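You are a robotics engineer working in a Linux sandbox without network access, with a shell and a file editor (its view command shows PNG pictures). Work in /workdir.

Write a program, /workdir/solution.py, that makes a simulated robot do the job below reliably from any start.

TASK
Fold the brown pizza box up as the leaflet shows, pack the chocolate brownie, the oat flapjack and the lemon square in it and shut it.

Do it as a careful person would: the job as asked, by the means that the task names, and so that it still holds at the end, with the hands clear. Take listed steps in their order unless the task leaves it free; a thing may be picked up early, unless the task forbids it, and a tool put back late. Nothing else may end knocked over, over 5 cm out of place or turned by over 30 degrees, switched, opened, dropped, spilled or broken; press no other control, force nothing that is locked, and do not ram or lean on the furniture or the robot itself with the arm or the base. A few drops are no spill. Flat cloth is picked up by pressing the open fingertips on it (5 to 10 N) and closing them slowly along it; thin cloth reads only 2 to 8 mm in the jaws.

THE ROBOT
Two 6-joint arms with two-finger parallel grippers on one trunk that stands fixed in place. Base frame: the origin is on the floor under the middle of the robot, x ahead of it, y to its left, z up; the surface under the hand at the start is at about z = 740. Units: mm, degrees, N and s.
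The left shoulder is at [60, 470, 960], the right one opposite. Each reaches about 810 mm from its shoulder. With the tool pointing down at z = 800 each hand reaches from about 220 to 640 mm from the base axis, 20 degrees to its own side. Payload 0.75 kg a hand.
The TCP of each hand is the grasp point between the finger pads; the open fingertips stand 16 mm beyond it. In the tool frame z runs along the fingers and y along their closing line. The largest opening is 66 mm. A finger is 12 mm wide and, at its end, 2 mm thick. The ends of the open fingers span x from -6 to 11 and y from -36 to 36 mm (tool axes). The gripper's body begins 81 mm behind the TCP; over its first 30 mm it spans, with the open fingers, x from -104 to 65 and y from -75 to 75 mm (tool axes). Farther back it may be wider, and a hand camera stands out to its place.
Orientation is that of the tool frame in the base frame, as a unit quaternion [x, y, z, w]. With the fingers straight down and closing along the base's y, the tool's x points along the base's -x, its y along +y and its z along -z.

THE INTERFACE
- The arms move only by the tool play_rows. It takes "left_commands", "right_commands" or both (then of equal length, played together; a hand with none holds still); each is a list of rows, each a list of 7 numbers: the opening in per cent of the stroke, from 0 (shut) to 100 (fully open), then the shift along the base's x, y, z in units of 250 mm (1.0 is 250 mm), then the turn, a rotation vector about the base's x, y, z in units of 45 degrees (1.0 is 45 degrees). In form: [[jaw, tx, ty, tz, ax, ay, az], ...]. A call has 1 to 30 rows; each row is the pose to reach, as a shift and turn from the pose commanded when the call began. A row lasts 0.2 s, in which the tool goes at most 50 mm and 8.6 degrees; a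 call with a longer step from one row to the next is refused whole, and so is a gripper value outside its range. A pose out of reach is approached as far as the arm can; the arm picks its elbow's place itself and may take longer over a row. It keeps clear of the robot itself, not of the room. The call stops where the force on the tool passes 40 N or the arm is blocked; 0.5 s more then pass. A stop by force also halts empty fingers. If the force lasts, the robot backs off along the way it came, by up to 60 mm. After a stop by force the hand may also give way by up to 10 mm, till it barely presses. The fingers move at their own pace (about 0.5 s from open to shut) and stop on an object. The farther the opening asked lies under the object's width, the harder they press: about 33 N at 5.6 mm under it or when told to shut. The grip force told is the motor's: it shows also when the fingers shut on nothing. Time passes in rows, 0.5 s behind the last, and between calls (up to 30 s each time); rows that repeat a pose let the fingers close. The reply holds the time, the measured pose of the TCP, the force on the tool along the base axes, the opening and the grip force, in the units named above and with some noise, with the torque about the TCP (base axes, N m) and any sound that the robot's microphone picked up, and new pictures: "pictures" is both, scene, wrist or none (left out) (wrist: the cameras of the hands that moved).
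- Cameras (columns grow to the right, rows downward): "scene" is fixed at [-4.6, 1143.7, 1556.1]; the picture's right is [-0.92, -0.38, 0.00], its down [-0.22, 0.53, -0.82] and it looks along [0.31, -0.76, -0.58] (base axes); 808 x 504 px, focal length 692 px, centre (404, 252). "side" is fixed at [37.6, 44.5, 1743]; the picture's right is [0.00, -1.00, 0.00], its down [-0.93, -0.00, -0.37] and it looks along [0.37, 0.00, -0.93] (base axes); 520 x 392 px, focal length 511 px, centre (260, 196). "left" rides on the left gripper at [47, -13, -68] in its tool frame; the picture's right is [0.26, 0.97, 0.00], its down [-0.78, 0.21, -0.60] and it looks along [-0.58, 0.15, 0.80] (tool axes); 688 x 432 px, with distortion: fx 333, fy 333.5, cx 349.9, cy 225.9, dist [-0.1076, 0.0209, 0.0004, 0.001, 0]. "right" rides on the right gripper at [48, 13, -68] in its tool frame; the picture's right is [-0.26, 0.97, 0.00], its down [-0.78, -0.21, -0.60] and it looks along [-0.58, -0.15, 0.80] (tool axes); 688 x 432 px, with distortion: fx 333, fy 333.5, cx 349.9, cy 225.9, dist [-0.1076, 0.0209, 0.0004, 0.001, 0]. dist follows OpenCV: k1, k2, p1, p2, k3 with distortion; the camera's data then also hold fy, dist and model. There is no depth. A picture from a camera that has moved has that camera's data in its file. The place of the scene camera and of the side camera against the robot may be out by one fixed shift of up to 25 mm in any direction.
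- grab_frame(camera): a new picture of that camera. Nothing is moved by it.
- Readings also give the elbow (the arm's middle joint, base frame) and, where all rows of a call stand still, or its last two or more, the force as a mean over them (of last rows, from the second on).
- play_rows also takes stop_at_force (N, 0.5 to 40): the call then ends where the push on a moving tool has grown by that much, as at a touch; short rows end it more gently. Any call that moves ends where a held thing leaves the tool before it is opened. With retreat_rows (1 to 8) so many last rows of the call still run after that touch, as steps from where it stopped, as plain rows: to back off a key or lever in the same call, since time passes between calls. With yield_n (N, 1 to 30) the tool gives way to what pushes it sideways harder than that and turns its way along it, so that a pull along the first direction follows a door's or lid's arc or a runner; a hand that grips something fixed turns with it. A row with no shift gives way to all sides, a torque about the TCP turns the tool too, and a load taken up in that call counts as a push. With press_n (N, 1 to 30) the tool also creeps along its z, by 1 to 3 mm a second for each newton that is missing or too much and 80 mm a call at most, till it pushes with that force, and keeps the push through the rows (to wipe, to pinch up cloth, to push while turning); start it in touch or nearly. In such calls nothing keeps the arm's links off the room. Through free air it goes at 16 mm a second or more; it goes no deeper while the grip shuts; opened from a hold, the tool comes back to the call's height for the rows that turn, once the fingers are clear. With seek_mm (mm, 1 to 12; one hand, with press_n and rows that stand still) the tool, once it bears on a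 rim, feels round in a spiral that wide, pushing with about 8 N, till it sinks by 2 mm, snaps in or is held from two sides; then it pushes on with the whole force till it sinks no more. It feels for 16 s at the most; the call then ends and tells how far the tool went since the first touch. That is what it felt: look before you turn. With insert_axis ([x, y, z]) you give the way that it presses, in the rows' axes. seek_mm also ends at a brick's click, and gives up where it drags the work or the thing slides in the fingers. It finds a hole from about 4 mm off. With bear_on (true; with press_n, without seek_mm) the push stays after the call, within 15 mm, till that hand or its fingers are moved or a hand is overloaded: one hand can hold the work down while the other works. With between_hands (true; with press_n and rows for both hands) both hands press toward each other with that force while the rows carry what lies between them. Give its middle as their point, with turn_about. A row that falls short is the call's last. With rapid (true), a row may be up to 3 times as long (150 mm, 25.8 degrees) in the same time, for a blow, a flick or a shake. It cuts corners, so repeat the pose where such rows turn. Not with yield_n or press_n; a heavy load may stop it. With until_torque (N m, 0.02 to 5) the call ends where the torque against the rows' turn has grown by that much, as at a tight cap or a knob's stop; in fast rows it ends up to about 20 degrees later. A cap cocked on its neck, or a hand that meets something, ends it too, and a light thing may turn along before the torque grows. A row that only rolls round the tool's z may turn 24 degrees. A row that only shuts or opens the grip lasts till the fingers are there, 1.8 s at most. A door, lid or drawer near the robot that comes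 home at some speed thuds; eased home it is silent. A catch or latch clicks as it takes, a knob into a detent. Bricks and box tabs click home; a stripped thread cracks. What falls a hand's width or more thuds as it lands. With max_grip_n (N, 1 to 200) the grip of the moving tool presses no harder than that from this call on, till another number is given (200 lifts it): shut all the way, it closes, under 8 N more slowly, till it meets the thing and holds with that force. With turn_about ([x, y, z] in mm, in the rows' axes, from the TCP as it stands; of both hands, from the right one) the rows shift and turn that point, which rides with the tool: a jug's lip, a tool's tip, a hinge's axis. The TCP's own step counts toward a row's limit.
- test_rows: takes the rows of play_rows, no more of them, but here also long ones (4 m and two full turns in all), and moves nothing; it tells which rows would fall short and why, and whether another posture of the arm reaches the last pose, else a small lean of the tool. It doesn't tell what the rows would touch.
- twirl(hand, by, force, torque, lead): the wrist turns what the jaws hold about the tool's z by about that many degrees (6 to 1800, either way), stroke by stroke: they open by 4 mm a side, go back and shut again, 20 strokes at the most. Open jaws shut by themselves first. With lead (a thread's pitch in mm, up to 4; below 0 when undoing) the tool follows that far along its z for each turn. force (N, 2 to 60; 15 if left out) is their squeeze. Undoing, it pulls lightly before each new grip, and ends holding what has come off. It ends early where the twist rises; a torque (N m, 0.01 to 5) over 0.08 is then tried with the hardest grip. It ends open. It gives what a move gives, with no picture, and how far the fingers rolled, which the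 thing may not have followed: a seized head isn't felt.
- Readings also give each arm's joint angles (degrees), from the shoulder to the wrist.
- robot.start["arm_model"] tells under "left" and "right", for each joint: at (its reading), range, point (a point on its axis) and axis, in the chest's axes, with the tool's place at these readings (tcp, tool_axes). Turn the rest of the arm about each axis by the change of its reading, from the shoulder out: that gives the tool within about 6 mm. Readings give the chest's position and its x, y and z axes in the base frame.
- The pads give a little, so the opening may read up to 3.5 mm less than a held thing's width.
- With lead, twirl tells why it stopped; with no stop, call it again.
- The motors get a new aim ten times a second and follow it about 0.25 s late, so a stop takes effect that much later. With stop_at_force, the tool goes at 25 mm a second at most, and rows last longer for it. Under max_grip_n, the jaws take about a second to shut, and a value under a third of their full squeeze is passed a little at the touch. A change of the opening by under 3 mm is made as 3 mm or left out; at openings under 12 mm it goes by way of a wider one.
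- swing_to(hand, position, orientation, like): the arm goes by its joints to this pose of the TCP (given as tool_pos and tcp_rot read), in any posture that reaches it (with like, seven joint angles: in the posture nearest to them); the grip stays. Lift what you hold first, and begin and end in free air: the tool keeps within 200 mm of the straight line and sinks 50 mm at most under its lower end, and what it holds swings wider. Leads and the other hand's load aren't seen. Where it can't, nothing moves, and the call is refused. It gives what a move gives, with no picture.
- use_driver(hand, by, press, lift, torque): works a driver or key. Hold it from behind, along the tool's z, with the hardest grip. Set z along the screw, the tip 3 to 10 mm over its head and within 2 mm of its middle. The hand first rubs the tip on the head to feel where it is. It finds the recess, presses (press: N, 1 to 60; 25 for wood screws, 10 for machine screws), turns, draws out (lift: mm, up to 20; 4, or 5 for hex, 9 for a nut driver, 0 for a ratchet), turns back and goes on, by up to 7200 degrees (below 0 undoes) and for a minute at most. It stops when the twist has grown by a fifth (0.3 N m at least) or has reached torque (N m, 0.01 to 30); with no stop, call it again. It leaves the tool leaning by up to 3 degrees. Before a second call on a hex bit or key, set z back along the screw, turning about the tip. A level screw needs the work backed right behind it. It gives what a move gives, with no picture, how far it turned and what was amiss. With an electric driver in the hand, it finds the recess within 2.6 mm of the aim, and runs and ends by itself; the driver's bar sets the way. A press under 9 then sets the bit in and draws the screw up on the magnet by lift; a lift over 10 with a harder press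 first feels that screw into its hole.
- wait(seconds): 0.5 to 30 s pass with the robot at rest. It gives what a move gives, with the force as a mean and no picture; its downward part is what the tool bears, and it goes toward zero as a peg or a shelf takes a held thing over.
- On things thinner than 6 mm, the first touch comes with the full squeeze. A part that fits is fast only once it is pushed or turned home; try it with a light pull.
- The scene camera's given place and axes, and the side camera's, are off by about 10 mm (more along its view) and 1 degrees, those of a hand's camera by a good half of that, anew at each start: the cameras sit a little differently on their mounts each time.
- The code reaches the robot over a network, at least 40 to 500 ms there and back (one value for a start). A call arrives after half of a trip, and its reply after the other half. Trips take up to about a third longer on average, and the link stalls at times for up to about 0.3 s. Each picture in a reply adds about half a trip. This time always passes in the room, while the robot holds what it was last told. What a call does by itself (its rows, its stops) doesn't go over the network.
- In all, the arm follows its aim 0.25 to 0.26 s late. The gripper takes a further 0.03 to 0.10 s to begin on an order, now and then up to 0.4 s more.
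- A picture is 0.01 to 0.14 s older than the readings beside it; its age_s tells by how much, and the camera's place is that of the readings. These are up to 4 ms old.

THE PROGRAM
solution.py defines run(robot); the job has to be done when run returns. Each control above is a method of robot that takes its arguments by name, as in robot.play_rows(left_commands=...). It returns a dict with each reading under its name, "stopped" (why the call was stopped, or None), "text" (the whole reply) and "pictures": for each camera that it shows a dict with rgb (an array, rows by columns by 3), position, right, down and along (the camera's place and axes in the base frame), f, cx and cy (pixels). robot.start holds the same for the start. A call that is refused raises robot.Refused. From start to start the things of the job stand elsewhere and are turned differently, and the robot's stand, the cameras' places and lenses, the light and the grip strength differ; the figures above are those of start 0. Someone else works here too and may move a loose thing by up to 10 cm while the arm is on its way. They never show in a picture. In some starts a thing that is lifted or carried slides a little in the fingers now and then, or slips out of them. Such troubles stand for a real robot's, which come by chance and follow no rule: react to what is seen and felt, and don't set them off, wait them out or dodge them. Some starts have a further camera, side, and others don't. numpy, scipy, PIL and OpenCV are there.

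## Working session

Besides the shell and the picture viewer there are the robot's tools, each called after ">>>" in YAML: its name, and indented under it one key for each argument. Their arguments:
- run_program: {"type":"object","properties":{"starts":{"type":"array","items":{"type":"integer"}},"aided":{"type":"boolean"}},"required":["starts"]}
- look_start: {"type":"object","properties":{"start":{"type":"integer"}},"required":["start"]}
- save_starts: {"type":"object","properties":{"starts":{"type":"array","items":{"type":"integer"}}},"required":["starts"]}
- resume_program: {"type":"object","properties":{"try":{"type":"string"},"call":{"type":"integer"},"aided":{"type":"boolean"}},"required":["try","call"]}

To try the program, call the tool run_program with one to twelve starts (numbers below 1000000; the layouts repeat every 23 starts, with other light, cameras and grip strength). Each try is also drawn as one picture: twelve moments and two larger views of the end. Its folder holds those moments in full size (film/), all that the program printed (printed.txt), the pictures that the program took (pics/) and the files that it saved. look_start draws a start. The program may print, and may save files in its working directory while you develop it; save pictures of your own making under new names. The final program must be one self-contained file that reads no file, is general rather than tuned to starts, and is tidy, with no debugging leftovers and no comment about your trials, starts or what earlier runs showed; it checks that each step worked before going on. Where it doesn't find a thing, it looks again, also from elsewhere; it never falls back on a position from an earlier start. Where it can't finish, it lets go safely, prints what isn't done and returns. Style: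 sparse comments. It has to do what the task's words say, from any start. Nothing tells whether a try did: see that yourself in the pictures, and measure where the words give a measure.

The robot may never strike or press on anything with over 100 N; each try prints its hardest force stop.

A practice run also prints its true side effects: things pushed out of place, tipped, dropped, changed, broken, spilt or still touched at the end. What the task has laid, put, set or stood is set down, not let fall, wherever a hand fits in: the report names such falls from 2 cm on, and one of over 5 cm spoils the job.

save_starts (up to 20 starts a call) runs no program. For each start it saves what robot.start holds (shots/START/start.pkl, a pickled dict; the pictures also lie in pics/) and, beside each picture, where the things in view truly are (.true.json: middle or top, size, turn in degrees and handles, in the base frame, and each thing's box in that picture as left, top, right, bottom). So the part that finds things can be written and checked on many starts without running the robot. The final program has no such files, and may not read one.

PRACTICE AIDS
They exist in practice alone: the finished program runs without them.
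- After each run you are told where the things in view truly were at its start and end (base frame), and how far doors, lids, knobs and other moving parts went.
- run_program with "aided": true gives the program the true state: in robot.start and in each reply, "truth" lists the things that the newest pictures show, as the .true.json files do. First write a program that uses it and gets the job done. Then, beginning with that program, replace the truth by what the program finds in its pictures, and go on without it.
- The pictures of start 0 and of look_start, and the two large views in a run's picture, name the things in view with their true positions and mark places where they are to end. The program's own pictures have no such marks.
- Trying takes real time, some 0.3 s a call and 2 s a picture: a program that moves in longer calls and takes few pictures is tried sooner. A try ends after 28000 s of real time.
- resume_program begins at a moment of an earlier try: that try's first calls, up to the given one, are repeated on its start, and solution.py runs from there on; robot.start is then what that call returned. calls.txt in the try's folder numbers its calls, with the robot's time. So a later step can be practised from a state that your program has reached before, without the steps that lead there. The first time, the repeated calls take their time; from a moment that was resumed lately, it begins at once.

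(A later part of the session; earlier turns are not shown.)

```bash
cd /workdir; cat src/act.py src/dbg.py; cat d.sh
```

```text
TIP = vec(3.5, 0, 16)


def tip(jaw, side, back=0.0):
    return vec(3.5, side * (jaw / 2 + back), 16)


def cos(a):
    return np.cos(np.radians(a))


def sin(a):
    return np.sin(np.radians(a))


def either(arm, Q, *points):
    """Of the two ways round, the one that leaves the joints more room with the fingertips at these points."""
    return max((Q, Q @ turn(Z, 180)), key=lambda R: arm.ease([(p - R @ TIP, R) for p in points]))


def hold(arm, p, R, press=18, jaw=0):
    arm.go(p + 70 * Z - 20 * R[:, 2], R, point=TIP, jaw=jaw)
    arm.move((p + 10 * Z, None), point=TIP, speed=20)
    arm.move((p, None), (p, None, -press * Z), point=TIP, speed=5)


def unhold(arm, height=110):
    p = arm.at(TIP)
    arm.move((p, None), (p + 15 * Z, None), point=TIP, speed=5)
    arm.move((p + height * Z, None), point=TIP)


def sink(arm, p, point):
    """Presses harder and harder till this point of the tool is down at p."""
    for press in range(0, 15, 2):
        arm.move((p, None, -press * Z), point=point, speed=3, rest=1)
        if arm.at(point)[2] < p[2] + 1:
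            break


class Crease:
    """A hand at work on a panel whose parent lies flat: the inner fingertip stands on the parent, the outer one moves the panel."""

    def __init__(self, arm, box, name):
        self.arm, self.box, self.name, self.panel = arm, box, name, PANELS[name]
        self.length = max((PANELS[list(PANELS)[i]].corners - self.panel.hinge).dot(self.panel.out).max() for i in carried(name)[:2])
        ranked = []
        for self.along in (10, 30, -10) if 'wing' in name else (0, 20, -20):
            for self.lean in (0, -8, 8):
                for self.side in (1, -1):
                    room = self.ease()
                    ranked.append((min(room, 24) - abs(self.lean) / 2 - 50 * (room < 0), room, self.along, self.lean, self.side))
            if max(ranked)[0] >= 20:
                break
        _, self.room, self.along, self.lean, self.side = max(ranked)

    def ease(self):
        poses = [(self.spot(d) - self.tilt(a) @ self.heel(w), self.tilt(a)) for d, a, w in ((12, -3, 66), (12, 20, 60), (12, 31, 40), (0, 44, 3), (42, 38, 22))]
        return self.arm.ease(poses)

    def suits(self, box):
        self.box = box
        return self.ease() > 0

    @property
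    def inward(self):
        return -self.box.R @ self.panel.out

    def spot(self, d):
        out = self.panel.out
        return self.box(*(self.panel.hinge + self.along * abs(np.cross(out, Z)) - out * (d + 2) + CARD / 2 * Z))

    def tilt(self, a):
        return turn(np.cross(Z, self.inward), a) @ turn(self.inward, self.lean) @ frame(-Z, self.side * self.inward)

    def heel(self, jaw):
        """The inner fingertip's lowest corner."""
        return tip(jaw, self.side, 2) - 5.6 * np.sign(round(self.tilt(0)[2, 0], 2)) * X

    def foot(self):
        return vec(*self.arm.at(self.heel(self.arm.width()))[:2], TABLE + CARD)

    def hover(self):
        self.arm.go(self.spot(12) + 115 * Z, self.tilt(0), point=self.heel(66), jaw=66)

    def touch(self, p):
        """Presses the inner fingertip down on p; returns the press to ask for from there on."""
        self.arm.move((p, None), (p, None, -19 * Z), point=self.heel(66), speed=5)
        return 19 + np.clip(24 - self.arm.force()[2], -8, 4)

    def land(self, d):
        """Sets the inner fingertip on the card, d from the crease, and the outer one on the table; returns tilt and press."""
        arm, heel, p, a = self.arm, self.heel(66), self.spot(d), -CARD / 1.15
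        arm.move((p + 10 * Z, self.tilt(a)), point=heel, speed=18, jaw=66)
        press = self.touch(p)
        for _ in range(2):
            gap = arm.at(heel)[2] - arm.at(heel * (1, -1, 1))[2] - CARD
            if abs(gap) < 0.25:
                break
            a += np.clip(gap, -3, 3) / 1.2
            arm.move((p, self.tilt(a)), point=heel, push=-press * Z)
        return a, press

    def rock(self, p, path, **options):
        """With the inner fingertip staying on p, goes through (tilt, jaw, press)."""
        return self.arm.move(*[(p - self.tilt(a) @ self.heel(w), self.tilt(a), -f * Z, w) for a, w, f in path], **options)

    def roll(self, tilts, press, creep=0):
        """Rocks over the inner fingertip while the jaws keep their grip; creep is how far that fingertip slides meanwhile."""
        p, w = self.foot(), self.arm.width()
        self.arm.move(*[(p - creep * a / 40 * self.inward - self.tilt(a) @ self.heel(w - 5 * (a / 40) ** 2), self.tilt(a)) for a in tilts], push=-press * Z)

    def stroke(self, grip, rate, most):
        """Pinches the panel's edge and takes it up some way; True once the jaws have shut it upright."""
        arm, angle = self.arm, self.box.angle[self.name]
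        a, press = self.land(min(18, 60.5 - self.length * cos(angle)))
        arm.move((arm.aim()[0] + 4 * self.inward, None), push=-press * Z, jaw=0, max_grip_n=8 if angle < 4 else 10.5, rest=2)
        if angle < 4:
            a += 1.2
            self.roll([a], press)
        arm.grip(0, rows=4 if angle > 26 else 1, max_grip_n=grip)
        if arm.width() < 30 and angle > 10:
            return True
        if arm.width() > 30:
            self.roll(np.arange(a + rate, most, rate), press, 5 * (angle > 16))
            a = most - 2
        w, p = arm.width(), self.foot()
        self.rock(p, [(a * (1 - t), w + (66 - w) * t, press * min(0.5, 1 - t)) for t in (0.2, 0.4, 0.6, 0.8, 1)], jaw=w)
        arm.move((p + 10 * Z, None), (p + 115 * Z, None), point=self.heel(66), speed=20)
        return False

    def bend(self, tilt):
        """Clamps the upright panel and lays it over."""
        arm, p = self.arm, self.foot()
        arm.move((p, self.tilt(0)), point=self.heel(3), push=-7 * Z, max_grip_n=200, rest=1)
        arm.move((p, self.tilt(tilt)), point=self.heel(3), rate=4, push=-7 * Z)
        arm.move((p, self.tilt(0)), point=self.heel(3), rate=5, push=-4 * Z)
        arm.move((p - 12 * self.inward + 6 * Z, None, ORIGIN, 50), point=TIP, speed=12)
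        self.leave()

    def sweep(self, jaw, dwell, d=42):
        """With the inner fingertip standing d from the crease, the outer one takes the raised panel over toward it."""
        arm, p = self.arm, self.spot(d)
        arm.move((self.spot(12) + 45 * Z, self.tilt(4)), (self.spot(12) + 10 * Z, None), point=self.heel(66), speed=18, jaw=66, max_grip_n=200)
        arm.move((p + 10 * Z, None), point=self.heel(66), speed=15)
        press = self.touch(p) - 1
        path = [(t, min(66, d * cos(t) + self.length * cos(a - t) + 2), press) for a in (68, 76, 84, 92) for t in [a - 55]]
        path += [(38, w, press) for w in np.linspace(path[-1][1], 22, 12)]
        path += [(38 - 10 * t, 22 + (jaw - 22) * t, press) for t in (0.25, 0.5, 0.75, 1) if jaw < 22]
        self.rock(p, path, rest=1)
        arm.rig.wait(dwell)
        self.rock(p, [(38, w, f) for w, f in zip(np.linspace(22, 66, 8), np.linspace(press, 4, 8))] + [(10, 66, 0)])
        self.leave()

    def leave(self):
        self.arm.move((self.arm.aim()[0] + 108 * Z, self.tilt(0)), speed=20)


def withdraw(arm):
    """Takes the hand up out of whatever it was at."""
    p, R = arm.pose()
    if p[2] < TABLE + 200:
        jaw = max(arm.jaw, arm.width() + 12) if arm.width() > 1.5 else arm.jaw
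        for lift in (ORIGIN, 20 * (Z - R[:, 2]), 20 * (Z - R[:, 2]) + max(0, TABLE + 160 - p[2]) * Z):
            try:
                arm.move((p + lift, R), speed=12, jaw=min(jaw, 66), rest=1)
            except Trouble:
                pass
    arm.park()


def ear_pose(box, name, angle, side, wall=92):
    sx, sy = np.sign(PANELS[name].hinge[:2])
    R = frame(-Z, box.bent({PANELS[name].parent: 90, name: angle}).frames()[name][0] @ Z * side)
    p = box.bent({PANELS[name].parent: wall, name: angle}).on(name, vec(sx * 119, sy * 124, CARD / 2))
    return vec(*p[:2], TABLE + 30) - R @ TIP, R


def ear_way(arm, box, name):
    """The room that the joints have in folding an ear, and the way round that gives it."""
    return max((arm.ease([ear_pose(box, name, angle, side) for angle in (0, 50, 100, 156)]), side) for side in (1, -1))


def fold_ear(arm, box, name, dwell):
    """Twists an ear in with the jaws; a push would bend the side wall instead."""
    start, side = box.angle[name], ear_way(arm, box, name)[1]
    p, R = ear_pose(box, name, start, side, box.angle[PANELS[name].parent])
    arm.go(p + 60 * Z, R, jaw=36)
    arm.move((p, R), speed=15)
    arm.move((*ear_pose(box, name, start, side), ORIGIN, 0), speed=4, max_grip_n=200, rest=2)
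    arm.move(*[ear_pose(box, name, angle, side) for angle in np.linspace(start, 156, 24)[1:]], rest=1)
    arm.rig.wait(dwell)
    p, R = ear_pose(box, name, 90, side, 86)
    arm.move(*[ear_pose(box, name, angle, side) for angle in np.linspace(150, 96, 9)], (p, R), (p, R, ORIGIN, 26), (p, R), (p + 60 * Z, R), speed=15)


def pinch_wall(arm, box, x, grip):
    """Squeezes the doubled front wall and strokes it downward, which draws the tabs into their slots."""
    p = box(x, -85, 17)
    arm.go(p + 75 * Z, either(arm, box.R @ frame(-Z, Y), p, p + 75 * Z), point=TIP, jaw=34)
    arm.move((p, None), point=TIP, speed=12)
    arm.grip(0, rows=5, max_grip_n=grip)
    arm.move((p - 4 * Z, None, -16 * Z), point=TIP, speed=2, rest=1)
    arm.move((p - 14 * Z, None, -18 * Z), point=TIP, speed=2, rest=2)
    arm.move((p - 10 * Z, None, -4 * Z), (p - 10 * Z, None, ORIGIN, 34), (p + 75 * Z, None), point=TIP, speed=15)


def front_pose(box, u, z, lean, jaw=0, push=0, press=0, side=0):
    """The hand at the front wall, with its lower fingertip u inside the wall's crease."""
    R = box.R @ turn(X, lean) @ turn(Y, -side) @ frame(-Z, Y)
    return box(0, u - 89, z) - R @ tip(jaw, -1), R, box.R @ vec(0, push, -press), jaw


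def under_front(box, angle, force=0.0, reach=40):
    """The fingertips under the inner wall, reach mm from the wall top's crease, with the front wall at this angle."""
    shape = box.bent({'front': angle})
    _, y, z = box.local(shape.on('inner', vec(0, -137 - reach, 0)))
    _, push, lift = force * box.R.T @ shape.frames()['inner'][0] @ Z
    return front_pose(box, y + 89, max(z, 4), 48, 0, push, -lift)


def raising(box):
    """Poses that wedge the fingertips under the inner wall's lifted edge and push the front wall upright."""
    _, y, z = box.local(box.bent({'front': 0}).on('inner', vec(0, -190.8, 0)))
    way = [front_pose(box, y + 89 + u, h, 48, 0, push) for u, h, push in ((-30, 60, 0), (-12, 4, 0), (0.55 * z, 4, 1))]
    return way + [under_front(box, angle, 3, max(40, 46 - angle / 5)) for angle in range(4, 101, 8)]


def top_pose(box, side, front, lean, back=0.0):
    """The fingertips on both faces of the wall top, at its crease with the front wall."""
    R = box.R @ turn(X, lean) @ frame(-Z, side * Y)
    return box.bent({'front': front}).on('front', vec(0, -136.5, CARD / 2)) - R @ (TIP + back * Z), R


def top_way(arm, box):
    return max((arm.ease([top_pose(box, side, 55, lean, back) for lean, back in ((14, 80), (14, 0), (-15, 0), (-43, 0))]), side) for side in (1, -1))


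def fold_top(arm, box, dwell):
    """Creases the wall top; the jaws cover the crease next to it, which would give way first."""
    start, side = box.angle['front'], top_way(arm, box)[1]
    arm.go(*top_pose(box, side, start, 14, 80), jaw=36)
    arm.move(top_pose(box, side, start, 14), speed=15)
    arm.move((*top_pose(box, side, start, 14), ORIGIN, 0), speed=4, max_grip_n=200, rest=3)
    arm.move(*[(*top_pose(box, side, start + (38 - start) * t, 14 - 57 * t), -7 * min(1, 2 * t) * Z) for t in np.linspace(0, 1, 14)], rest=1)
    arm.rig.wait(dwell)
    arm.move(*[top_pose(box, side, 46, lean) for lean in np.linspace(-38, -6, 6)])
    arm.move((*top_pose(box, side, 46, -6), ORIGIN, 36), rest=2)
    arm.move(top_pose(box, side, 46, -6, 80), speed=15)


# The lower finger bears the front wall while the upper one takes the inner wall over: share of the sideways lean, u, z, lean, jaw, push, press.
ROLL = [(0, -62, 12, 45, 44, 0, 0), (0, -36, 22, 45, 44, 1, 0), (0, -23, 33, 45, 44, 3, -1), (0, -13, 37, 45, 44, 5, -1), (0, -3, 38, 45, 44, 6, 0),
        (0, -3, 38, 30, 43, 5, 3), (0.4, -3, 38, 16, 40, 3, 6), (0.8, -3, 36, 5, 37, 1, 8), (1, -3, 28, 0, 31, 0, 6), (1, -2.5, 21, -1, 20, 0, 4),
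        (1, -2, 19, -1, 14, 0, 2), (1, -5, 10, -1, 23, 0, 0), (1, 3.5, 9, -1, 0, 0, 0), (1, 3.5, 5, -1, 0, 0, 14), (1, -12, 8, -1, 32, 0, 0)]


def rolling(box, side):
    return [front_pose(box, *row, side=side * share) for share, *row in ROLL]


def wing_pose(box, angle, along, side, rise=0.0):
    """The hand on the left wing, with the back wall and the lid in line at this angle."""
    R, t = box.bent({'back': angle, 'lid': 0}).frames()['lid']
    Q = R @ turn(Y, 7) @ turn(X, -47) @ frame(-Z, side * X)
    return R @ vec(-78.5, along, 14) + t + rise * Z - Q @ TIP, Q


def wing_way(arm, box):
    return max((min(arm.ease([wing_pose(box, angle, along, side) for angle in (0, 25, 50, 76)]), 10), along, side) for along in (245, 205) for side in (1, -1))


def lift_lid(arm, box):
    """Creases the back wall by the lid's wing; a push from below would bend the lid's own crease."""
    way, start = wing_way(arm, box)[1:], box.angle['back']
    arm.go(*wing_pose(box, start, *way, 70), jaw=28)
    arm.move(wing_pose(box, start, *way), speed=15)
    arm.grip(0, rows=4, max_grip_n=15)
    arm.move(*[wing_pose(box, angle, *way) for angle in np.linspace(start, 76, 16)], rest=1)
    arm.rig.wait(20)
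    arm.move(*[wing_pose(box, angle, *way) for angle in np.linspace(76, 30, 10)])
    arm.grip(28, rows=3)
    p, R = arm.aim()
    arm.move((p - 60 * R[:, 2], R), speed=15)


def lid_pose(box, angle, side, gap=0.0):
    """Where shut fingers stand to bear the lid from behind at this angle from the table."""
    lean = np.interp(angle, (100, 180), (42, 15))
    R = box.R @ turn(X, -lean) @ frame(-Z, side * X)
    shape, up, away = box.bent({'back': min(angle, 90), 'lid': max(angle - 90, 0)}), -R[:, 2], box.R @ vec(0, cos(lean), -sin(lean))
    if angle < 90 - lean:
        p = shape.on('lid', vec(0, 306.5, 0)) - 25 * up + (6 + gap) * away
    else:
        p = shape.on('lid', vec(0, np.interp(angle, (48, 80, 100, 150), (281.5, 215, 215, 298)), -gap - 6 * abs(sin(angle + lean))))
    return p - R @ TIP, R


def lid_way(arm, box):
    return max((arm.ease([lid_pose(box, angle, side) for angle in (40, 60, 90, 120, 152)]), side) for side in (1, -1))


def push_lid(arm, box, end):
    """Gets behind the lid and takes it up to this angle from the table; returns the way round that the hand is."""
    side, start = lid_way(arm, box)[1], box.angle['back'] + box.angle['lid']
    p, R = lid_pose(box, start, side, 25)
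    arm.go(p - 50 * R[:, 2] + 90 * Z, R, jaw=0)
    arm.move((p - 50 * R[:, 2], R), (p, R), speed=20, max_grip_n=200)
    arm.move(*[lid_pose(box, angle, side) for angle in np.arange(start, start + 12, 1.5)], speed=6)
    arm.move(*[lid_pose(box, angle, side) for angle in np.linspace(start + 12, end, int(end - start) // 4)], rest=1)
    return side


def flap_spot(box, lid, flap, gap=0.0):
    return box.bent({'back': 90, 'lid': lid, 'flap': flap}).on('flap', vec(0, 334, -gap))


def tucking(box, lean=44):
    return box.R @ turn(X, lean) @ frame(-Z, Y)


def backstop(box):
    return box(0, 93.5, 1), box.R @ turn(X, -17) @ frame(-Z, Y)


import pickle, time, traceback, sys
np.set_printoptions(suppress=True, precision=1, linewidth=200)
LOG = []; TRUTH = {}; PREV = {}; STATE = {}
NAMES = {'left side': 'left side', 'right side': 'right side', 'front wall': 'front', 'wall top': 'top', 'inner wall': 'inner', 'back wall': 'back', 'lid': 'lid', 'lid flap': 'flap', 'left lid wing': 'left wing', 'right lid wing': 'right wing', 'left front ear': 'left front ear', 'right front ear': 'right front ear', 'left back ear': 'left back ear', 'right back ear': 'right back ear'}
SH = {'left side': 'LS', 'right side': 'RS', 'front': 'FW', 'top': 'WT', 'inner': 'IW', 'back': 'BW', 'lid': 'LID', 'flap': 'FL', 'left wing': 'LW', 'right wing': 'RW', 'left front ear': 'LFE', 'right front ear': 'RFE', 'left back ear': 'LBE', 'right back ear': 'RBE'}
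TB = Box(0, 0, 0); CALLS = [0]; VERBOSE = [1]
DETAIL = open('detail.txt', 'w')
def say(*a):
    print(CALLS[0], *a); print(CALLS[0], *a, file=DETAIL)
def detail(*a):
    print(CALLS[0], *a, file=DETAIL)
    if VERBOSE[0] > 1: print(CALLS[0], *a)
def absorb(r):
    for x in r.get('truth') or []:
        n = x['name'].replace('brown pizza ', '').replace('box ', ''); TRUTH[n] = x
        if n in NAMES: TB.angle[NAMES[n]] = x['now']
        if n == 'box': TB.x, TB.y, TB.yaw = *x['centre'][:2], x['yaw']
def changes():
    if 'box' not in TRUTH: return ''
    s = ''; t = TRUTH['box']
    b = f" T {TB.x:.0f},{TB.y:.0f},{TB.yaw:.0f}" + (f" z{t['centre'][2]-741.5:.0f} t{t['tilt']}" if t['tilt'] or t['centre'][2] > 743 else '')
    if b != PREV.get('b'): s += b
    PREV['b'] = b
    for n in CAKES:
        if n in TRUTH:
            x = TRUTH[n]; c = f" {n.split()[1][:4]}{TB.local(vec(*x['centre'])).round().astype(int) if abs(TB.local(vec(*x['centre']))[:2]).max()<100 else np.int32(x['centre'])}{x['yaw']:.0f}" + (f"t{x['tilt']}" if x['tilt'] else '')
            if c != PREV.get(n): s += c
            PREV[n] = c
    for n in SH:
        if abs(TB.angle[n] - PREV.get(n, 0)) > .9: s += f" {SH[n]}={TB.angle[n]:.0f}"; PREV[n] = TB.angle[n]
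    return s
class Spy:
    def __init__(s, robot): s.r = robot; s.start = robot.start; s.Refused = robot.Refused; absorb(robot.start); LOG.append(dict(robot.start, n=CALLS[0]))
    def __getattr__(s, name):
        def call(**k):
            who = [f.name for f in traceback.extract_stack()[:-1] if f.name not in ('play', 'follow', 'wrapped', 'run', '<module>', 'call', '_run_code', '_run_module_as_main', 'persist')][-3:]
            if SPY_PICS and name == 'play_rows' and k.get('pictures') == 'none' and set(who) & SPY_PICS: k['pictures'] = 'wrist'
            r = getattr(s.r, name)(**k); CALLS[0] += 1; absorb(r)
            LOG.append(dict({a: b for a, b in r.items() if a != 'pictures' or KEEP_PICS}, n=CALLS[0], who=who))
            line = '.'.join(who)
            j = STATE.get('job')
            if name == 'play_rows' and j:
                a = j.left if 'left_commands' in k else j.right; j.last = r; b = j.box or TB
                line += f" {a.name[0]}{b.local(a.at(vec(3.5,0,16))).round().astype(int)} F{(np.array(r[a.name+'_force'])@b.R).round().astype(int)} w{a.width():.0f}/{a.squeeze():.0f}"
            detail(line + changes())
            if r.get('stopped'): (detail if 'left the tool' in r['stopped'] else say)('STOP', line, r['stopped'][:90])
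            for l in r.get('text', '').split('\n'):
                if re.search('heard', l): detail('!!', who[-2:], l[:100])
            return r
        return call
SPY_PICS = set(); KEEP_PICS = True
def mark(j, tag):
    b = j.box
    print(CALLS[0], tag, end='; ')
    detail('==', tag, f'box {b.x:.0f},{b.y:.0f},{b.yaw:.0f}', ' '.join(f'{SH[n]}={b.angle[n]:.0f}' + (f'({TB.angle[n]:.0f})' if TRUTH and abs(TB.angle[n] - b.angle[n]) > 2.5 else '') for n in SH if abs(b.angle[n]) > .5))
    st = {k: v for k, v in vars(j).items() if k not in ('robot', 'last', 'arms', 'left', 'right', 'box', 'table', 'cakes')}; st['table'] = (j.table.edge, np.int16(j.table.gap))
    pickle.dump(dict(call=CALLS[0], cakes={n: (c.p, c.yaw) for n, c in j.cakes.items()}, box=(b.x, b.y, b.yaw, b.angle), st=st, tb=(TB.x, TB.y, TB.yaw, TB.angle), arms=[{k: v for k, v in vars(a).items() if k != 'rig'} for a in j.arms], cams=list(j.robot.start['pictures'])), open(f'state_{tag}.pkl', 'wb'))
def restore(robot, blob):
    s = pickle.loads(blob); CALLS[0] = s['call']; TB.x, TB.y, TB.yaw, TB.angle = s['tb']
    j = Job.__new__(Job); j.robot = Spy(robot); j.last = robot.start; vars(j).update(s['st']); j.box = Box(*s['box'])
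    j.unsure = s['st'].get('unsure', {}); j.clicks = s['st'].get('clicks', 0); j.cakes = {n: Cake(n, *c) for n, c in s.get('cakes', {}).items()}
    j.table = Table.__new__(Table); j.table.grid = Grid((450, 200), (400, 650), 4); j.table.edge, j.table.gap = s['st']['table']
    j.robot.start = dict(robot.start, pictures=dict.fromkeys(s['cams']))
    j.arms = j.left, j.right = Arm.__new__(Arm), Arm.__new__(Arm)
    for a, d in zip(j.arms, s['arms']): a.adrift = False; vars(a).update(d); a.rig = j
    return j
BLOB = None
def guard(f):
    def run(robot):
        try:
            j = STATE['job'] = restore(robot, BLOB) if BLOB else Job(Spy(robot))
            f(j)
        except Trouble as e: say('TROUBLE', e, [f.name for f in traceback.extract_tb(e.__traceback__)][2:])
        except Exception as e: say('CRASH', repr(e)[:200], [(f.name, f.lineno) for f in traceback.extract_tb(e.__traceback__)][2:])
        finally: pickle.dump(LOG, open('log.pkl', 'wb')); DETAIL.close()
    return run
_calibrate = calibrate
def calibrate(box, sights):
    b, a = _calibrate(box, sights); detail('cal', [len(s) for s in sights.values()], round(a, 2), *[x.error[:9] for x in sights]); return b, a
_update = Job.update
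def update(j, views, guess=None):
    before = j.box; scans = dict(j.unsure); ok = _update(j, views, guess); b = j.box
    LOG.append(dict(update=dict(before=(before.x, before.y, before.yaw, before.angle), scans=scans, n=CALLS[0], views=[(v.p, v.R) for v in views], truth=(TB.x, TB.y, TB.yaw, dict(TB.angle)))))
    (say if VERBOSE[0] else detail)(f'see{len(views)} {ok} {b.x:.0f},{b.y:.0f},{b.yaw:.0f}', ' '.join(f'{SH[n]}={b.angle[n]:.0f}' + (f'({TB.angle[n]:.0f})' if TRUTH else '') for n in SH if n in scans or TRUTH and abs(TB.angle[n] - b.angle[n]) > 4))
    return ok
Job.update = update
_follow = Arm.follow
def follow(a, steps, **o):
    r = _follow(a, steps, **o)
    LOG.append(dict(follow=a.name, q=a.q.copy(), slip=a.slip.copy(), push=a.push.copy(), lead=a.lead(a.q, a.slip, a.push), read=a.read() + a.offset, force=r[a.name + '_force'], n=CALLS[0], who=LOG[-1].get('who')))
    return r
Arm.follow = follow
_spot = spot
def spot(view, name, centre, half, box):
    c = _spot(view, name, centre, half, box); x = TRUTH.get(name)
    LOG.append(dict(spot=dict(name=name, centre=centre, half=half, box=(box.x, box.y, box.yaw, box.angle), view=(view.p, view.R), truth=x, n=CALLS[0])))
    m = 90 if 'brow' in name else 180
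    detail('spot', name, half, (f"err {c.p[:2] - x['centre'][:2]} z{c.p[2] - 740:.0f} {(c.yaw - x['yaw'] + m / 2) % m - m / 2:.1f}" if x else f'{c.p}') + f' {c.likeness(view):.2f}' if c else None)
    return c
_carry = Job.carry
def carry(j, cake, goal, grasp, swing):
    detail('carry', cake.name, cake.p, grasp.arm.name, grasp.lean, grasp.aside, j.box.local(goal)[:2], round(swing)); return _carry(j, cake, goal, grasp, swing)
Job.carry = carry
_print = print
def print(*a, **k):
    if a and 'again' in str(a[0]): _print(CALLS[0], *a, file=DETAIL); a = (CALLS[0],) + a
    _print(*a, **k)
#!/bin/bash
# d.sh RUN [from] [to]
f=$(ls -d /workdir/runs/$1* | head -1); [ -d /workdir/runs/$1 ] && f=/workdir/runs/$1
awk -v a=${2:-0} -v b=${3:-99999} '$1>=a && $1<=b' $f/detail.txt | grep -v -E "${SKIP:-look\.|snap|hold\.|land\.|slide|park|sync}" | cut -c1-${W:-130}
```

```bash
cd /workdir; cat src/see.py src/cake.py; ls runs | tail -5; ls runs/092_start0
```

```text
FINGERS = [[(0, 120), (232, 102), (235, 165), (112, 432), (0, 432)], [(455, 160), (688, 242), (688, 432), (462, 432), (430, 205)]]
BROWN = 0.17


def camera_pose(picture):
    return np.array(picture['position'], float), Rot.from_matrix(np.c_[picture['right'], picture['down'], picture['along']]).as_matrix()


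class View:
    """A picture, and where its camera stood; hand names the gripper whose open fingers are in it."""

    def __init__(self, picture, p, R, hand=None):
        self.p, self.R = p, R
        self.focal, self.centre = vec(picture['f'], picture.get('fy', picture['f'])), vec(picture['cx'], picture['cy'])
        self.dist = picture.get('dist', (0,) * 5)
        self.rgb = cv2.GaussianBlur(picture['rgb'].astype(np.float32), (0, 0), 0.8)
        red, green, blue = cv2.split(self.rgb + 10)
        self.tint, self.redness, self.warmth, self.light = np.log(red / blue), np.log(red / green), red - blue, np.log(green)
        self.open = np.ones(red.shape, np.float32)
        for finger in FINGERS if hand else ():
            cv2.fillPoly(self.open, [np.int32([(u if hand == 'left' else 695 - u, v) for u, v in finger])], 0)
        dark = cv2.morphologyEx(np.uint8(self.rgb.max(2) < 0.36 * np.percentile(self.rgb.max(2), 95)), cv2.MORPH_OPEN, np.ones((5, 5)))
        self.clear = self.open * (1 - cv2.dilate(dark, np.ones((7, 7))))

    def project(self, P):
        Q = (P - self.p) @ self.R
        x, y = (Q[..., i] / np.maximum(Q[..., 2], 1) for i in (0, 1))
        k1, k2, p1, p2, k3 = self.dist
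        r = x * x + y * y
        g = 1 + r * (k1 + r * (k2 + r * k3))
        uv = np.stack([x * g + 2 * p1 * x * y + p2 * (r + 2 * x * x), y * g + p1 * (r + 2 * y * y) + 2 * p2 * x * y], -1)
        return np.where((r > 3)[..., None], -9, uv * self.focal + self.centre - 0.5).astype(np.float32)

    def sample(self, P, *layers):
        """The layers' values at a two-dimensional array of points; 0 outside the picture."""
        uv = self.project(P)
        return [cv2.remap(layer, uv, None, cv2.INTER_LINEAR) for layer in layers]

    def edges(self, box, reach):
        """Looks across the box's expected edges for the real ones, up to reach mm away."""
        P, N, which, cut, free = box.contour(self.p)
        uv = self.project(np.array([P, P + N]))
        pixel = 1 / np.clip(np.linalg.norm(uv[1] - uv[0], axis=1), 0.05, 20)
        step = np.maximum(0.7 * pixel, reach / 15)
        offset = step[:, None] * np.arange(-19, 20)
        warmth, tint, light, clear, opened = self.sample(
            P[:, None] + offset[..., None] * N[:, None], self.warmth, self.tint, self.light, self.clear, self.open)

        def drop(a):
            return a[:, 1:-5] + a[:, 2:-4] - a[:, 4:-2] - a[:, 5:-1]

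        outline = drop(warmth) / 60 * (tint[:, :-6] > BROWN) * (tint[:, :-6] - tint[:, 6:] > 0.12) * (np.minimum(clear[:, :-6], clear[:, 6:]) > 0.99)
        inner = abs(drop(light)) / 0.25 * (np.minimum(tint[:, :-6], tint[:, 6:]) > BROWN) * (np.minimum(opened[:, :-6], opened[:, 6:]) > 0.99)
        strength = np.where(free[:, None], outline, inner)
        best = (strength * (abs(offset[:, 3:-3]) < (reach + 0.7 * pixel)[:, None]))[:, 1:-1].argmax(1) + 1
        rows = np.arange(len(P))
        a, b, c = (strength[rows, best + i] for i in (-1, 0, 1))
        miss = offset[rows, best + 3] + step * np.clip(0.5 * (a - c) / np.minimum(a - 2 * b + c, -1e-6), -0.5, 0.5)
        shown = np.where(free, clear[:, 15:24].min(1), opened[:, 15:24].min(1)) > 0.99
        found = (b > 0.5) & (b >= np.maximum(a, c)) & (abs(miss) < reach + pixel)
        return Edges(P, N, which, free, miss, np.hypot(0.6 * pixel, 0.3 + 0.2 * cut), shown, found)


Edges = namedtuple('Edges', 'points normals which free miss noise shown found')


def fit(box, views, creases=(), reaches=(16, 10, 6, 4, 2.5, 2), firm=(0.6, 0.12), slack=(20, 10), skip=()):
    """Moves the box, the named creases and, as far as firm lets them, the cameras onto the edges in the views.

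    Each crease comes with the doubt about its angle. Returns the box, the share of its outline that was met,
    and the information matrix of the unknowns.
    """
    box, count = box.bent({}), 3 + len(creases)
    spread = np.r_[slack[0], slack[0], slack[1], [creases[name] for name in creases], np.tile(np.repeat(firm, 3), len(views))]
    total = np.zeros(len(spread))
    for reach in reaches:
        frames, rows, misses, noises, shown = box.frames(), [], [], [], 0
        for i, view in enumerate(views):
            e = view.edges(box, reach)
            use = e.found & (e.free | (reach < 3)) & ~np.isin(e.which, skip)
            P, N = e.points[use], e.normals[use]
            J = np.zeros((len(P), len(spread)))
            J[:, :2], J[:, 2] = N[:, :2], np.radians(np.cross(P - box(0, 0, 0), N)[:, 2])
            for k, name in enumerate(creases):
                (R, t), panel = frames[name], PANELS[name]
                J[:, 3 + k] = np.radians(np.cross(P - R @ panel.hinge - t, N) @ R @ np.cross(panel.out, Z)) * np.isin(e.which[use], carried(name))
            J[:, count + 6 * i:count + 6 * i + 6] = -np.c_[N, np.radians(np.cross(P - view.p, N))]
            rows.append(J)
            misses.append(e.miss[use])
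            noises.append(e.noise[use] * np.where(e.free[use], 1, 3))
            shown += (e.shown & e.free).sum()
        J, miss, noise = np.concatenate(rows), np.concatenate(misses), np.concatenate(noises)
        x = np.zeros(len(spread))
        for scale in reach / np.arange(1.5, 7):
            width = np.hypot(noise, scale)
            weight = 0.2 / width ** 2 / (1 + ((miss - J @ x) / width) ** 2) ** 2
            H = J.T @ (J * weight[:, None]) + np.diag(spread ** -2.0)
            x = np.linalg.solve(H, J.T @ (weight * miss) - total / spread ** 2)
        total += x
        box.x, box.y, box.yaw = vec(box.x, box.y, box.yaw) + x[:3]
        for name, change in zip(creases, x[3:]):
            box.angle[name] += change
        for view, change in zip(views, x[count:].reshape(-1, 6)):
            view.p, view.R = view.p + change[:3], spin(change[3:]) @ view.R
    met = sum((e.found & e.free & (abs(e.miss) < 3 * e.noise)).sum() for e in (view.edges(box, 3) for view in views))
    return box, met / max(shown, 30), H


def tally(box, views):
    """For each panel, how much of its edges should show and how much of that is found."""
    edges = [view.edges(box, 1.5) for view in views]
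    return [sum(np.bincount(e.which, e.shown * np.where(e.free, 1, 0.6) * (e.found | every), len(PANELS)) for e in edges) for every in (True, False)]


def merit(box, views):
    shown, found = tally(box, views)
    return 1.5 * found.sum() - 0.5 * shown.sum()


def scan(box, views, name, low, high):
    """The box with this crease at the angle that brings out the most edges."""
    angle = box.angle[name]
    return max((box.bent({name: a}) for a in np.arange(low, high + 1, 3.0)), key=lambda b: merit(b, views) - 0.03 * abs(b.angle[name] - angle))


def recognise(guess, views, unsure):
    """The box as the views show it, or None; unsure holds ranges for the creases that may have moved."""
    doubts = {name: 3 for name, angle in guess.angle.items() if angle or name in unsure}
    box, met, H = fit(guess, views, doubts, reaches=(25, 16, 10, 6, 4, 2.5, 2), skip=[i for name in unsure for i in carried(name)])
    if np.linalg.inv(H).diagonal()[:2].max() > 3 ** 2:
        return None
    for name in [name for name in PANELS if name in unsure]:
        box = scan(box, views, name, *unsure[name])
    if unsure:
        fits = [fit(box, views, {**doubts, **dict.fromkeys(unsure, doubt)}, reaches=reaches) for doubt, reaches in ((20, (16, 10, 6, 4, 2.5, 2)), (4, (4, 2.5, 2)))]
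        box, met, _ = max(fits, key=lambda fitted: merit(fitted[0], views))
    return box if met > 0.85 else None


class Grid:
    """Square cells on a level plane."""

    def __init__(self, centre, half, cell, z=TABLE):
        self.cell, self.low = cell, np.array(centre[:2]) - half
        x, y = (self.low[i] + cell * np.arange(int(2 * np.broadcast_to(half, 2)[i] / cell) + 1) for i in (0, 1))
        self.points = np.dstack([*np.meshgrid(x, y), np.full((len(y), len(x)), z)])

    def cover(self, shapes, eye=None):
        """The cells that convex bodies hide from the eye, or from straight above."""
        mask = np.zeros(self.points.shape[:2], np.uint8)
        for P in shapes:
            if eye is not None:
                P = eye + (P - eye) * ((eye[2] - self.points[0, 0, 2]) / np.maximum(eye[2] - P[:, 2:], 20))
            cv2.fillConvexPoly(mask, cv2.convexHull(np.int32(8 * (P[:, :2] - self.low) / self.cell)), 1, shift=3)
        return mask


def search(box, views, span, turns):
    """The place, within span mm and so many degrees, at which the box's outline covers the most card."""
    grid, inner = Grid(box(0, 70, 0), 400 + span, 4), Grid(box(0, 70, 0), 400, 4)
    cards = []
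    for view in views:
        tint, clear = view.sample(grid.points, view.tint, view.clear)
        cards.append(np.clip((tint - BROWN) * 10, -1, 1) * clear)
    ranked = []
    for yaw in box.yaw + np.arange(-turns, turns + 1, 3):
        shapes = box.moved(box.x, box.y, yaw).corners()
        score = sum(cv2.matchTemplate(card, np.float32(inner.cover(shapes, view.p)), cv2.TM_CCORR) for card, view in zip(cards, views))
        _, most, _, (i, j) = cv2.minMaxLoc(score)
        ranked.append((most, box.x + 4 * i - span, box.y + 4 * j - span, yaw))
    return box.moved(*max(ranked)[1:])


class Table:
    """Where the table's near edge runs, and how far each place on it is from the other things."""

    def __init__(self, box, views):
        self.grid = grid = Grid((450, 200), (400, 650), 4)
        card, around = (cv2.dilate(grid.cover(box.corners()), np.ones((n, n))) > 0 for n in (5, 25))
        bare, seen = np.zeros((2, *card.shape))
        for view in views:
            tint, clear = view.sample(grid.points, view.tint, view.clear)
            ring = around & ~card & (clear > 0.99)
            if ring.sum() > 300:
                bare += (clear > 0.99) & (abs(tint - np.median(tint[ring])) < 0.08)
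                seen += clear > 0.99
        first = cv2.morphologyEx(np.uint8((bare > 0.5 * seen) | card), cv2.MORPH_OPEN, np.ones((9, 9))).argmax(1)
        near = (abs(grid.points[:, 0, 1] - 300) < 350) & ~card[np.arange(len(first)), first]
        self.edge = np.median(grid.points[0, first[near], 0])
        free = (bare > 0.25 * seen) | card | (grid.points[..., 0] < self.edge + 16)
        free = cv2.morphologyEx(np.uint8(free), cv2.MORPH_CLOSE, np.ones((5, 5)))
        self.gap = grid.cell * (cv2.distanceTransform(free, cv2.DIST_L2, 5) - cv2.distanceTransform(1 - free, cv2.DIST_L2, 5))

    def room(self, box, points):
        """The least gap between points of the box and other things."""
        cells = np.int32(((points @ box.R.T + box(0, 0, 0))[:, :2] - self.grid.low) / self.grid.cell + 0.5)
        i, j = np.clip(cells, 0, np.array(self.gap.shape[::-1]) - 1).T
        return self.gap[j, i].min()


ERRORS = vec(1, 1, 1, 3, 3, 3, 6, 4, 1.5, 4, 4, 4, 0.6, 0.6, 0.6)


def sight(box, view, rough):
    """Where a camera of unknown error stood against the flat blank, and how well that is known; None if it can't tell."""
    seen = search(box, [view], 120, 12) if rough else box
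    for first in ((25,), (50, 50, 40, 30, 25), (60, 60, 40, 40, 25))[:3 if rough else 1]:
        seen, met, H = fit(seen, [view], reaches=(*first, 16, 10, 6, 4, 2.5, 2), firm=(20, 8), slack=(1e-3, 1e-3))
        if met > 0.9:
            spread = np.linalg.inv(H[3:, 3:]) + np.diag([0.4] * 3 + [0.07] * 3) ** 2
            return seen.local(view.p), seen.R.T @ view.R, np.linalg.cholesky(np.linalg.inv(spread)).T


def calibrate(box, sights):
    """Finds the blank's place and the arms' errors that explain the sights; tells which share of them agrees."""
    arms = list(sights)

    def misses(x):
        placed, out = box.moved(*x[:3]), []
        for arm, error in zip(arms, x[3:].reshape(-1, 15)):
            for q, p, R, weight in sights[arm]:
                eye, axes = arm.camera(q, error)
                out.append(weight @ np.r_[placed(*p) - eye, rotvec(placed.R @ R @ axes.T)])
        return np.array(out)

    x = np.r_[box.x, box.y, box.yaw, np.concatenate([arm.error for arm in arms])]
    trust = np.ones((sum(map(len, sights.values())), 1))
    for _ in range(4):
        x = least_squares(lambda x: np.r_[(misses(x) * trust).ravel(), x[3:] / np.tile(ERRORS, len(arms))], x, max_nfev=4).x
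        size = np.linalg.norm(misses(x), axis=1, keepdims=True)
        trust = 1 / np.sqrt(1 + (size / max(4, np.median(size))) ** 4)
    for arm, error in zip(arms, x[3:].reshape(-1, 15)):
        arm.error = error
    return box.moved(*x[:3]), np.mean(size < 7)


CAKES = {'chocolate brownie': (46, 46, 20), 'oat flapjack': (70, 34, 19), 'lemon square': (56, 40, 19)}
BOARD = 8.0
GENTLE = 2.5


class Cake:
    def __init__(self, name, p, yaw):
        self.name, self.p, self.yaw, self.size = name, p, yaw, vec(*CAKES[name])

    def corners(self):
        return self.p + np.array(list(product((-0.5, 0.5), (-0.5, 0.5), (0, 1)))) * self.size @ turn(Z, self.yaw).T

    def hue(self, view):
        return view.redness - 0.25 * view.light if 'brownie' in self.name else view.tint - view.redness

    def rim(self, eye, *gaps):
        """Points so many mm outside of the outline that the cake has from the eye, level with its top."""
        P, top = self.corners(), self.p[2] + self.size[2]
        P = eye + (P - eye) * (eye[2] - top) / (eye[2] - P[:, 2:])
        a = P[cv2.convexHull(np.float32(P[:, :2]), returnPoints=False)[:, 0]]
        rim = np.array([(p + t * (q - p), unit(np.cross(q - p, Z))) for p, q in zip(a, np.roll(a, -1, 0))
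                        if np.linalg.norm(q - p) > 25 for t in np.linspace(0.1, 0.9, 12)])
        return np.array([rim[:, 0] + gap * rim[:, 1] for gap in gaps])

    def contrast(self, view, gap):
        hue, opened = view.sample(self.rim(view.p, -gap, -gap / 2, gap / 2, gap), self.hue(view), view.open)
        return (hue[:2] - hue[2:]).mean(0) * (opened.min(0) > 0.99)

    def refined(self, view):
        def moved(x):
            return Cake(self.name, self.p + (*x[:2], 0), self.yaw + 2 * x[2])

        x = np.zeros(3)
        for gap in (5, 2):
            x = minimize(lambda x: -np.tanh(3 * moved(x).contrast(view, gap)).mean(), x, method='Nelder-Mead',
                         options={'initial_simplex': np.r_[[x], x + gap / 2 * np.eye(3)], 'xatol': 0.1}).x
        return moved(x)

    def likeness(self, view):
        """The share of the outline along which the picture shows this cake's colour ending."""
        contrast = self.contrast(view, 3)
        redness, tint = map(np.median, view.sample(self.rim(view.p, -9), view.redness, view.tint))
        return np.mean(contrast > max(0.05, 0.3 * np.median(contrast))) * (tint > BROWN) * ((redness > 0.44 * tint) == ('brownie' in self.name))

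    def settled(self, view, box):
        """The cake put on what it is seen to lie on: the box's floor, the board or the table."""
        tint, clear = view.sample(Grid(self.p, 200, 8).points, view.tint, view.clear)
        around, seen = view.sample(self.rim(view.p, 6, 9), view.tint, view.open)
        board = np.median(around[seen > 0.99]) > np.percentile(tint[clear > 0.99], 15) + 0.1
        z = TABLE + (CARD if abs(box.local(self.p)[:2]).max() < 85 else BOARD * board)
        ray = self.p + self.size[2] / 2 * Z - view.p
        return Cake(self.name, self.p + ray * (z - self.p[2]) / ray[2], self.yaw).refined(view)

    def inside(self, box):
        """Whether the cake lies on the box's floor, clear of where the lid's wings and flap come down."""
        x, y, _ = box.local(self.corners()).T
        return abs(x).max() < 76.5 and -73 < y.min() and y.max() < 86


def spot(view, name, centre, half, box):
    """The cake, if the view shows it within half mm of the centre; else None."""
    top = TABLE + BOARD + CAKES[name][2]
    grid, patch = Grid(centre, half + 60, 3, top), Grid(centre, 60, 3, top)
    hue, seen = view.sample(grid.points, Cake(name, centre, 0).hue(view), view.open)
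    seen *= (box.cast(view.p, grid.points.reshape(-1, 3)).min(0) > 1).reshape(seen.shape)
    scores = []
    for yaw in range(0, 180, 15):
        body = patch.cover([Cake(name, vec(*centre[:2], TABLE + BOARD), yaw).corners()], view.p)
        (n, a, aa), (m, b, bb) = ([cv2.filter2D(seen * hue ** k, -1, np.float32(part / part.sum()), borderType=cv2.BORDER_CONSTANT) for k in range(3)]
                                  for part in (body, cv2.dilate(body, np.ones((7, 7))) - body))
        a, aa, b, bb = a / (n + 1e-3), aa / (n + 1e-3), b / (m + 1e-3), bb / (m + 1e-3)
        scores.append((a - b) / np.sqrt(abs(aa - a * a) + abs(bb - b * b) + 0.004) * (n > 0.9) * (m > 0.6))
    scores, found = np.array(scores), []
    for _ in range(3):
        k, j, i = np.unravel_index(scores.argmax(), scores.shape)
        if scores[k, j, i] > 0.8:
            found.append(Cake(name, vec(*grid.points[j, i, :2], TABLE + BOARD), 15.0 * k).refined(view).settled(view, box))
        scores[:, max(j - 12, 0):j + 12, max(i - 12, 0):i + 12] = 0
    best = max(found, key=lambda cake: cake.likeness(view), default=None)
    return best if best and best.likeness(view) > (0.68 if 'brownie' in name else 0.8) else None


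PAD = vec(3.5, 0, 8)
HOVER = vec(14, 0, -105)
Grasp = namedtuple('Grasp', 'cost arm width heading lean aside')


def grasp_pose(grasp, p, swing=0.0):
    """The tool at a cake whose underside is at p."""
    R = turn(Z, grasp.heading + swing) @ frame(-Z, Y) @ turn(Y, grasp.lean) @ turn(X, grasp.aside)
    rise = 4 + 6 * abs(sin(grasp.lean)) + 8 * cos(grasp.lean) + grasp.width / 2 * abs(sin(grasp.aside))
    return p + rise * Z - R @ PAD, R


def fits(box, cakes, p, R, jaw):
    """Whether the gripper stands clear of the box and the cakes."""
    body = [(x, y, -81) for x in range(-104, 66, 13) for y in range(-75, 76, 15)] + [(x, y, -55) for x in (30, 48, 65) for y in (-35, 0, 35)]
    fingers = [(x * (8.5 + 0.2 * h) + 2.5, y * (jaw / 2 + 2 + 0.33 * h), 16 - h) for x in (-1, 0, 1) for y in (-1, 1) for h in range(0, 90, 8)]
    points = p + np.array(body + fingers) @ R.T
    x, y, z = box.local(points).T
    walls = (abs(x) < 90) & (abs(y + 1.5) < 94) & ((abs(x) > 79.5) | (abs(y - 2) > 79.5))
    lid = (abs(x) < 90) & (y > 89) & (z < ((y - 89) * sin(box.angle['back']) + 44) / cos(min(box.angle['back'], 80)))
    touching = [(abs((points - cake.p) @ turn(Z, cake.yaw)) < cake.size * (0.5, 0.5, 1) + 2).all(1).any() for cake in cakes]
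    return not (lid.any() or (walls & (z < 55)).any() or any(touching))


def grasps(arms, box, cake, others):
    """The ways in which a hand can take the cake, the most upright first."""
    found = []
    for arm, quarter, lean, aside in product(arms, range(4), range(-35, 36, 5), (0, -10, 10)):
        width = cake.size[1 - quarter % 2]
        grasp = Grasp(abs(lean) + 3 * abs(aside) + 40 * (width > 50), arm, width, cake.yaw + 90 * quarter, lean, aside)
        p, R = grasp_pose(grasp, cake.p)
        if (width < 60 and arm.spans(p, R) and fits(box, others, p, R, min(66, width + 20))
                and arm.ease([(p, R), (p + 55 * Z, R), (p + R @ HOVER, R)]) > 3):
            found.append(grasp)
    return sorted(found, key=lambda grasp: grasp.cost)


def carriage(box, grasp, start, goal, swing):
    """Poses that take a cake from above its place to above the goal, low except over the box's wall."""
    way = [(start + t * (goal - start), t * swing) for t in np.linspace(0, 1, 13)]
    return [grasp_pose(grasp, vec(*p[:2], TABLE + np.interp(abs(box.local(p)[:2]).max(), (140, 175), (61, 36))), a) for p, a in way]


def delivery(box, others, cake, options, goal):
    """The best grasp, and the turn on the way, with which the cake can be set down at the goal."""
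    for grasp in options:
        a, b = (p - grasp.arm.points[1] for p in (cake.p, goal))
        natural = np.degrees(np.arctan2(b[1], b[0]) - np.arctan2(a[1], a[0]))
        for swing in natural + np.array(sorted(range(-135, 136, 15), key=abs)):
            p, R = grasp_pose(grasp, goal, swing)
            if (grasp.arm.spans(p + 58 * Z, R, 4) and fits(box, others, p, R, grasp.width + 12) and p[0] > 290
                    and grasp.arm.ease(carriage(box, grasp, cake.p, goal, swing)[::3] + [(p, R)]) > 3):
                return grasp, swing


def packing(arms, box, cakes, names, pull=ORIGIN):
    """Finds places in the box for the named cakes, each with room for any turn; returns the first one's, with its grasp and turn."""
    lying = [cake for cake in cakes.values() if cake.name not in names]
    radius = {name: np.hypot(*CAKES[name][:2]) / 2 for name in names}
    options = {name: grasps(arms, box, cakes[name], [cake for cake in cakes.values() if cake.name != name]) for name in names}

    @cache
    def gap(p):
        return min([99] + [np.linalg.norm(np.maximum(abs((box(*p, 0) - c.p) @ turn(Z, c.yaw)) - c.size / 2, 0)[:2]) for c in lying])

    @cache
    def plan(name, p):
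        return delivery(box, lying, cakes[name], options[name], box(*p, CARD))

    ranked = []
    for places in product(*[list(product(np.linspace(r - 72, 72 - r, 5), np.linspace(r - 68, 77 - r, 5))) for r in radius.values()]):
        chosen = list(zip(names, places))
        room = min([8] + [gap(p) - radius[name] for name, p in chosen]
                   + [np.hypot(p[0] - q[0], p[1] - q[1]) - radius[a] - radius[b] for (a, p), (b, q) in combinations(chosen, 2)])
        if room > 0 and all(plan(*choice) for choice in chosen):
            ranked.append((sum(plan(*choice)[0].cost for choice in chosen) - 3 * room - pull @ box(*places[0], 0), places[0]))
    if ranked:
        p = min(ranked)[1]
        return box(*p, CARD), *plan(names[0], p)
091_start0
091_start1
091_start2
091_start3
092_start0
calls.txt
detail.txt
film
film.png
log.pkl
pics
printed.txt
solution.py
state_back_wall.pkl
state_double_wall.pkl
state_ears.pkl
state_front_wall.pkl
state_lid_edges.pkl
state_pack.pkl
state_shut.pkl
state_sides.pkl
state_survey.pkl
state_wall_top.pkl
```

```bash
cd /workdir; ls -la --time-style=full-iso runs/091_start*/printed.txt runs/092_start0/printed.txt runs/090*/printed.txt runs/091_start*/solution.py runs/092_start0/solution.py; wc -l runs/091_start*/calls.txt; tail -3 runs/092_start0/calls.txt; du -sh runs; df -h /workdir | tail -1; ls runs | sed 's/_.*//' | uniq -c | awk '$1>2'
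```

```text
-rw-r--r-- 1 agent agent  1531 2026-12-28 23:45:02.451074166 +0000 runs/090_start16/printed.txt
-rw-r--r-- 1 agent agent  1596 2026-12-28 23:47:28.671079511 +0000 runs/091_start0/printed.txt
-rw-r--r-- 1 agent agent 89446 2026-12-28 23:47:24.490456203 +0000 runs/091_start0/solution.py
-rw-r--r-- 1 agent agent  1596 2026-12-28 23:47:27.063885340 +0000 runs/091_start1/printed.txt
-rw-r--r-- 1 agent agent 89446 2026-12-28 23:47:22.469952723 +0000 runs/091_start1/solution.py
-rw-r--r-- 1 agent agent  1596 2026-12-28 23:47:29.139079528 +0000 runs/091_start2/printed.txt
-rw-r--r-- 1 agent agent 89446 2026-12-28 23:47:24.908935548 +0000 runs/091_start2/solution.py
-rw-r--r-- 1 agent agent  1596 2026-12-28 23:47:29.339079535 +0000 runs/091_start3/printed.txt
-rw-r--r-- 1 agent agent 89446 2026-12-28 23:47:24.663120563 +0000 runs/091_start3/solution.py
-rw-r--r-- 1 agent agent   534 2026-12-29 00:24:43.887161206 +0000 runs/092_start0/printed.txt
-rw-r--r-- 1 agent agent 89568 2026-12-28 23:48:05.970393351 +0000 runs/092_start0/solution.py
  3 runs/091_start0/calls.txt
  3 runs/091_start1/calls.txt
  3 runs/091_start2/calls.txt
  3 runs/091_start3/calls.txt
 12 total
950 2247.7 s play_rows
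951 2250.5 s play_rows
952 2251.3 s play_rows
4.0G	runs
/dev/vda        252G  5.6G   76G   7% /
      3 006
      3 069
      3 070
      3 071
      3 072
      4 091
```

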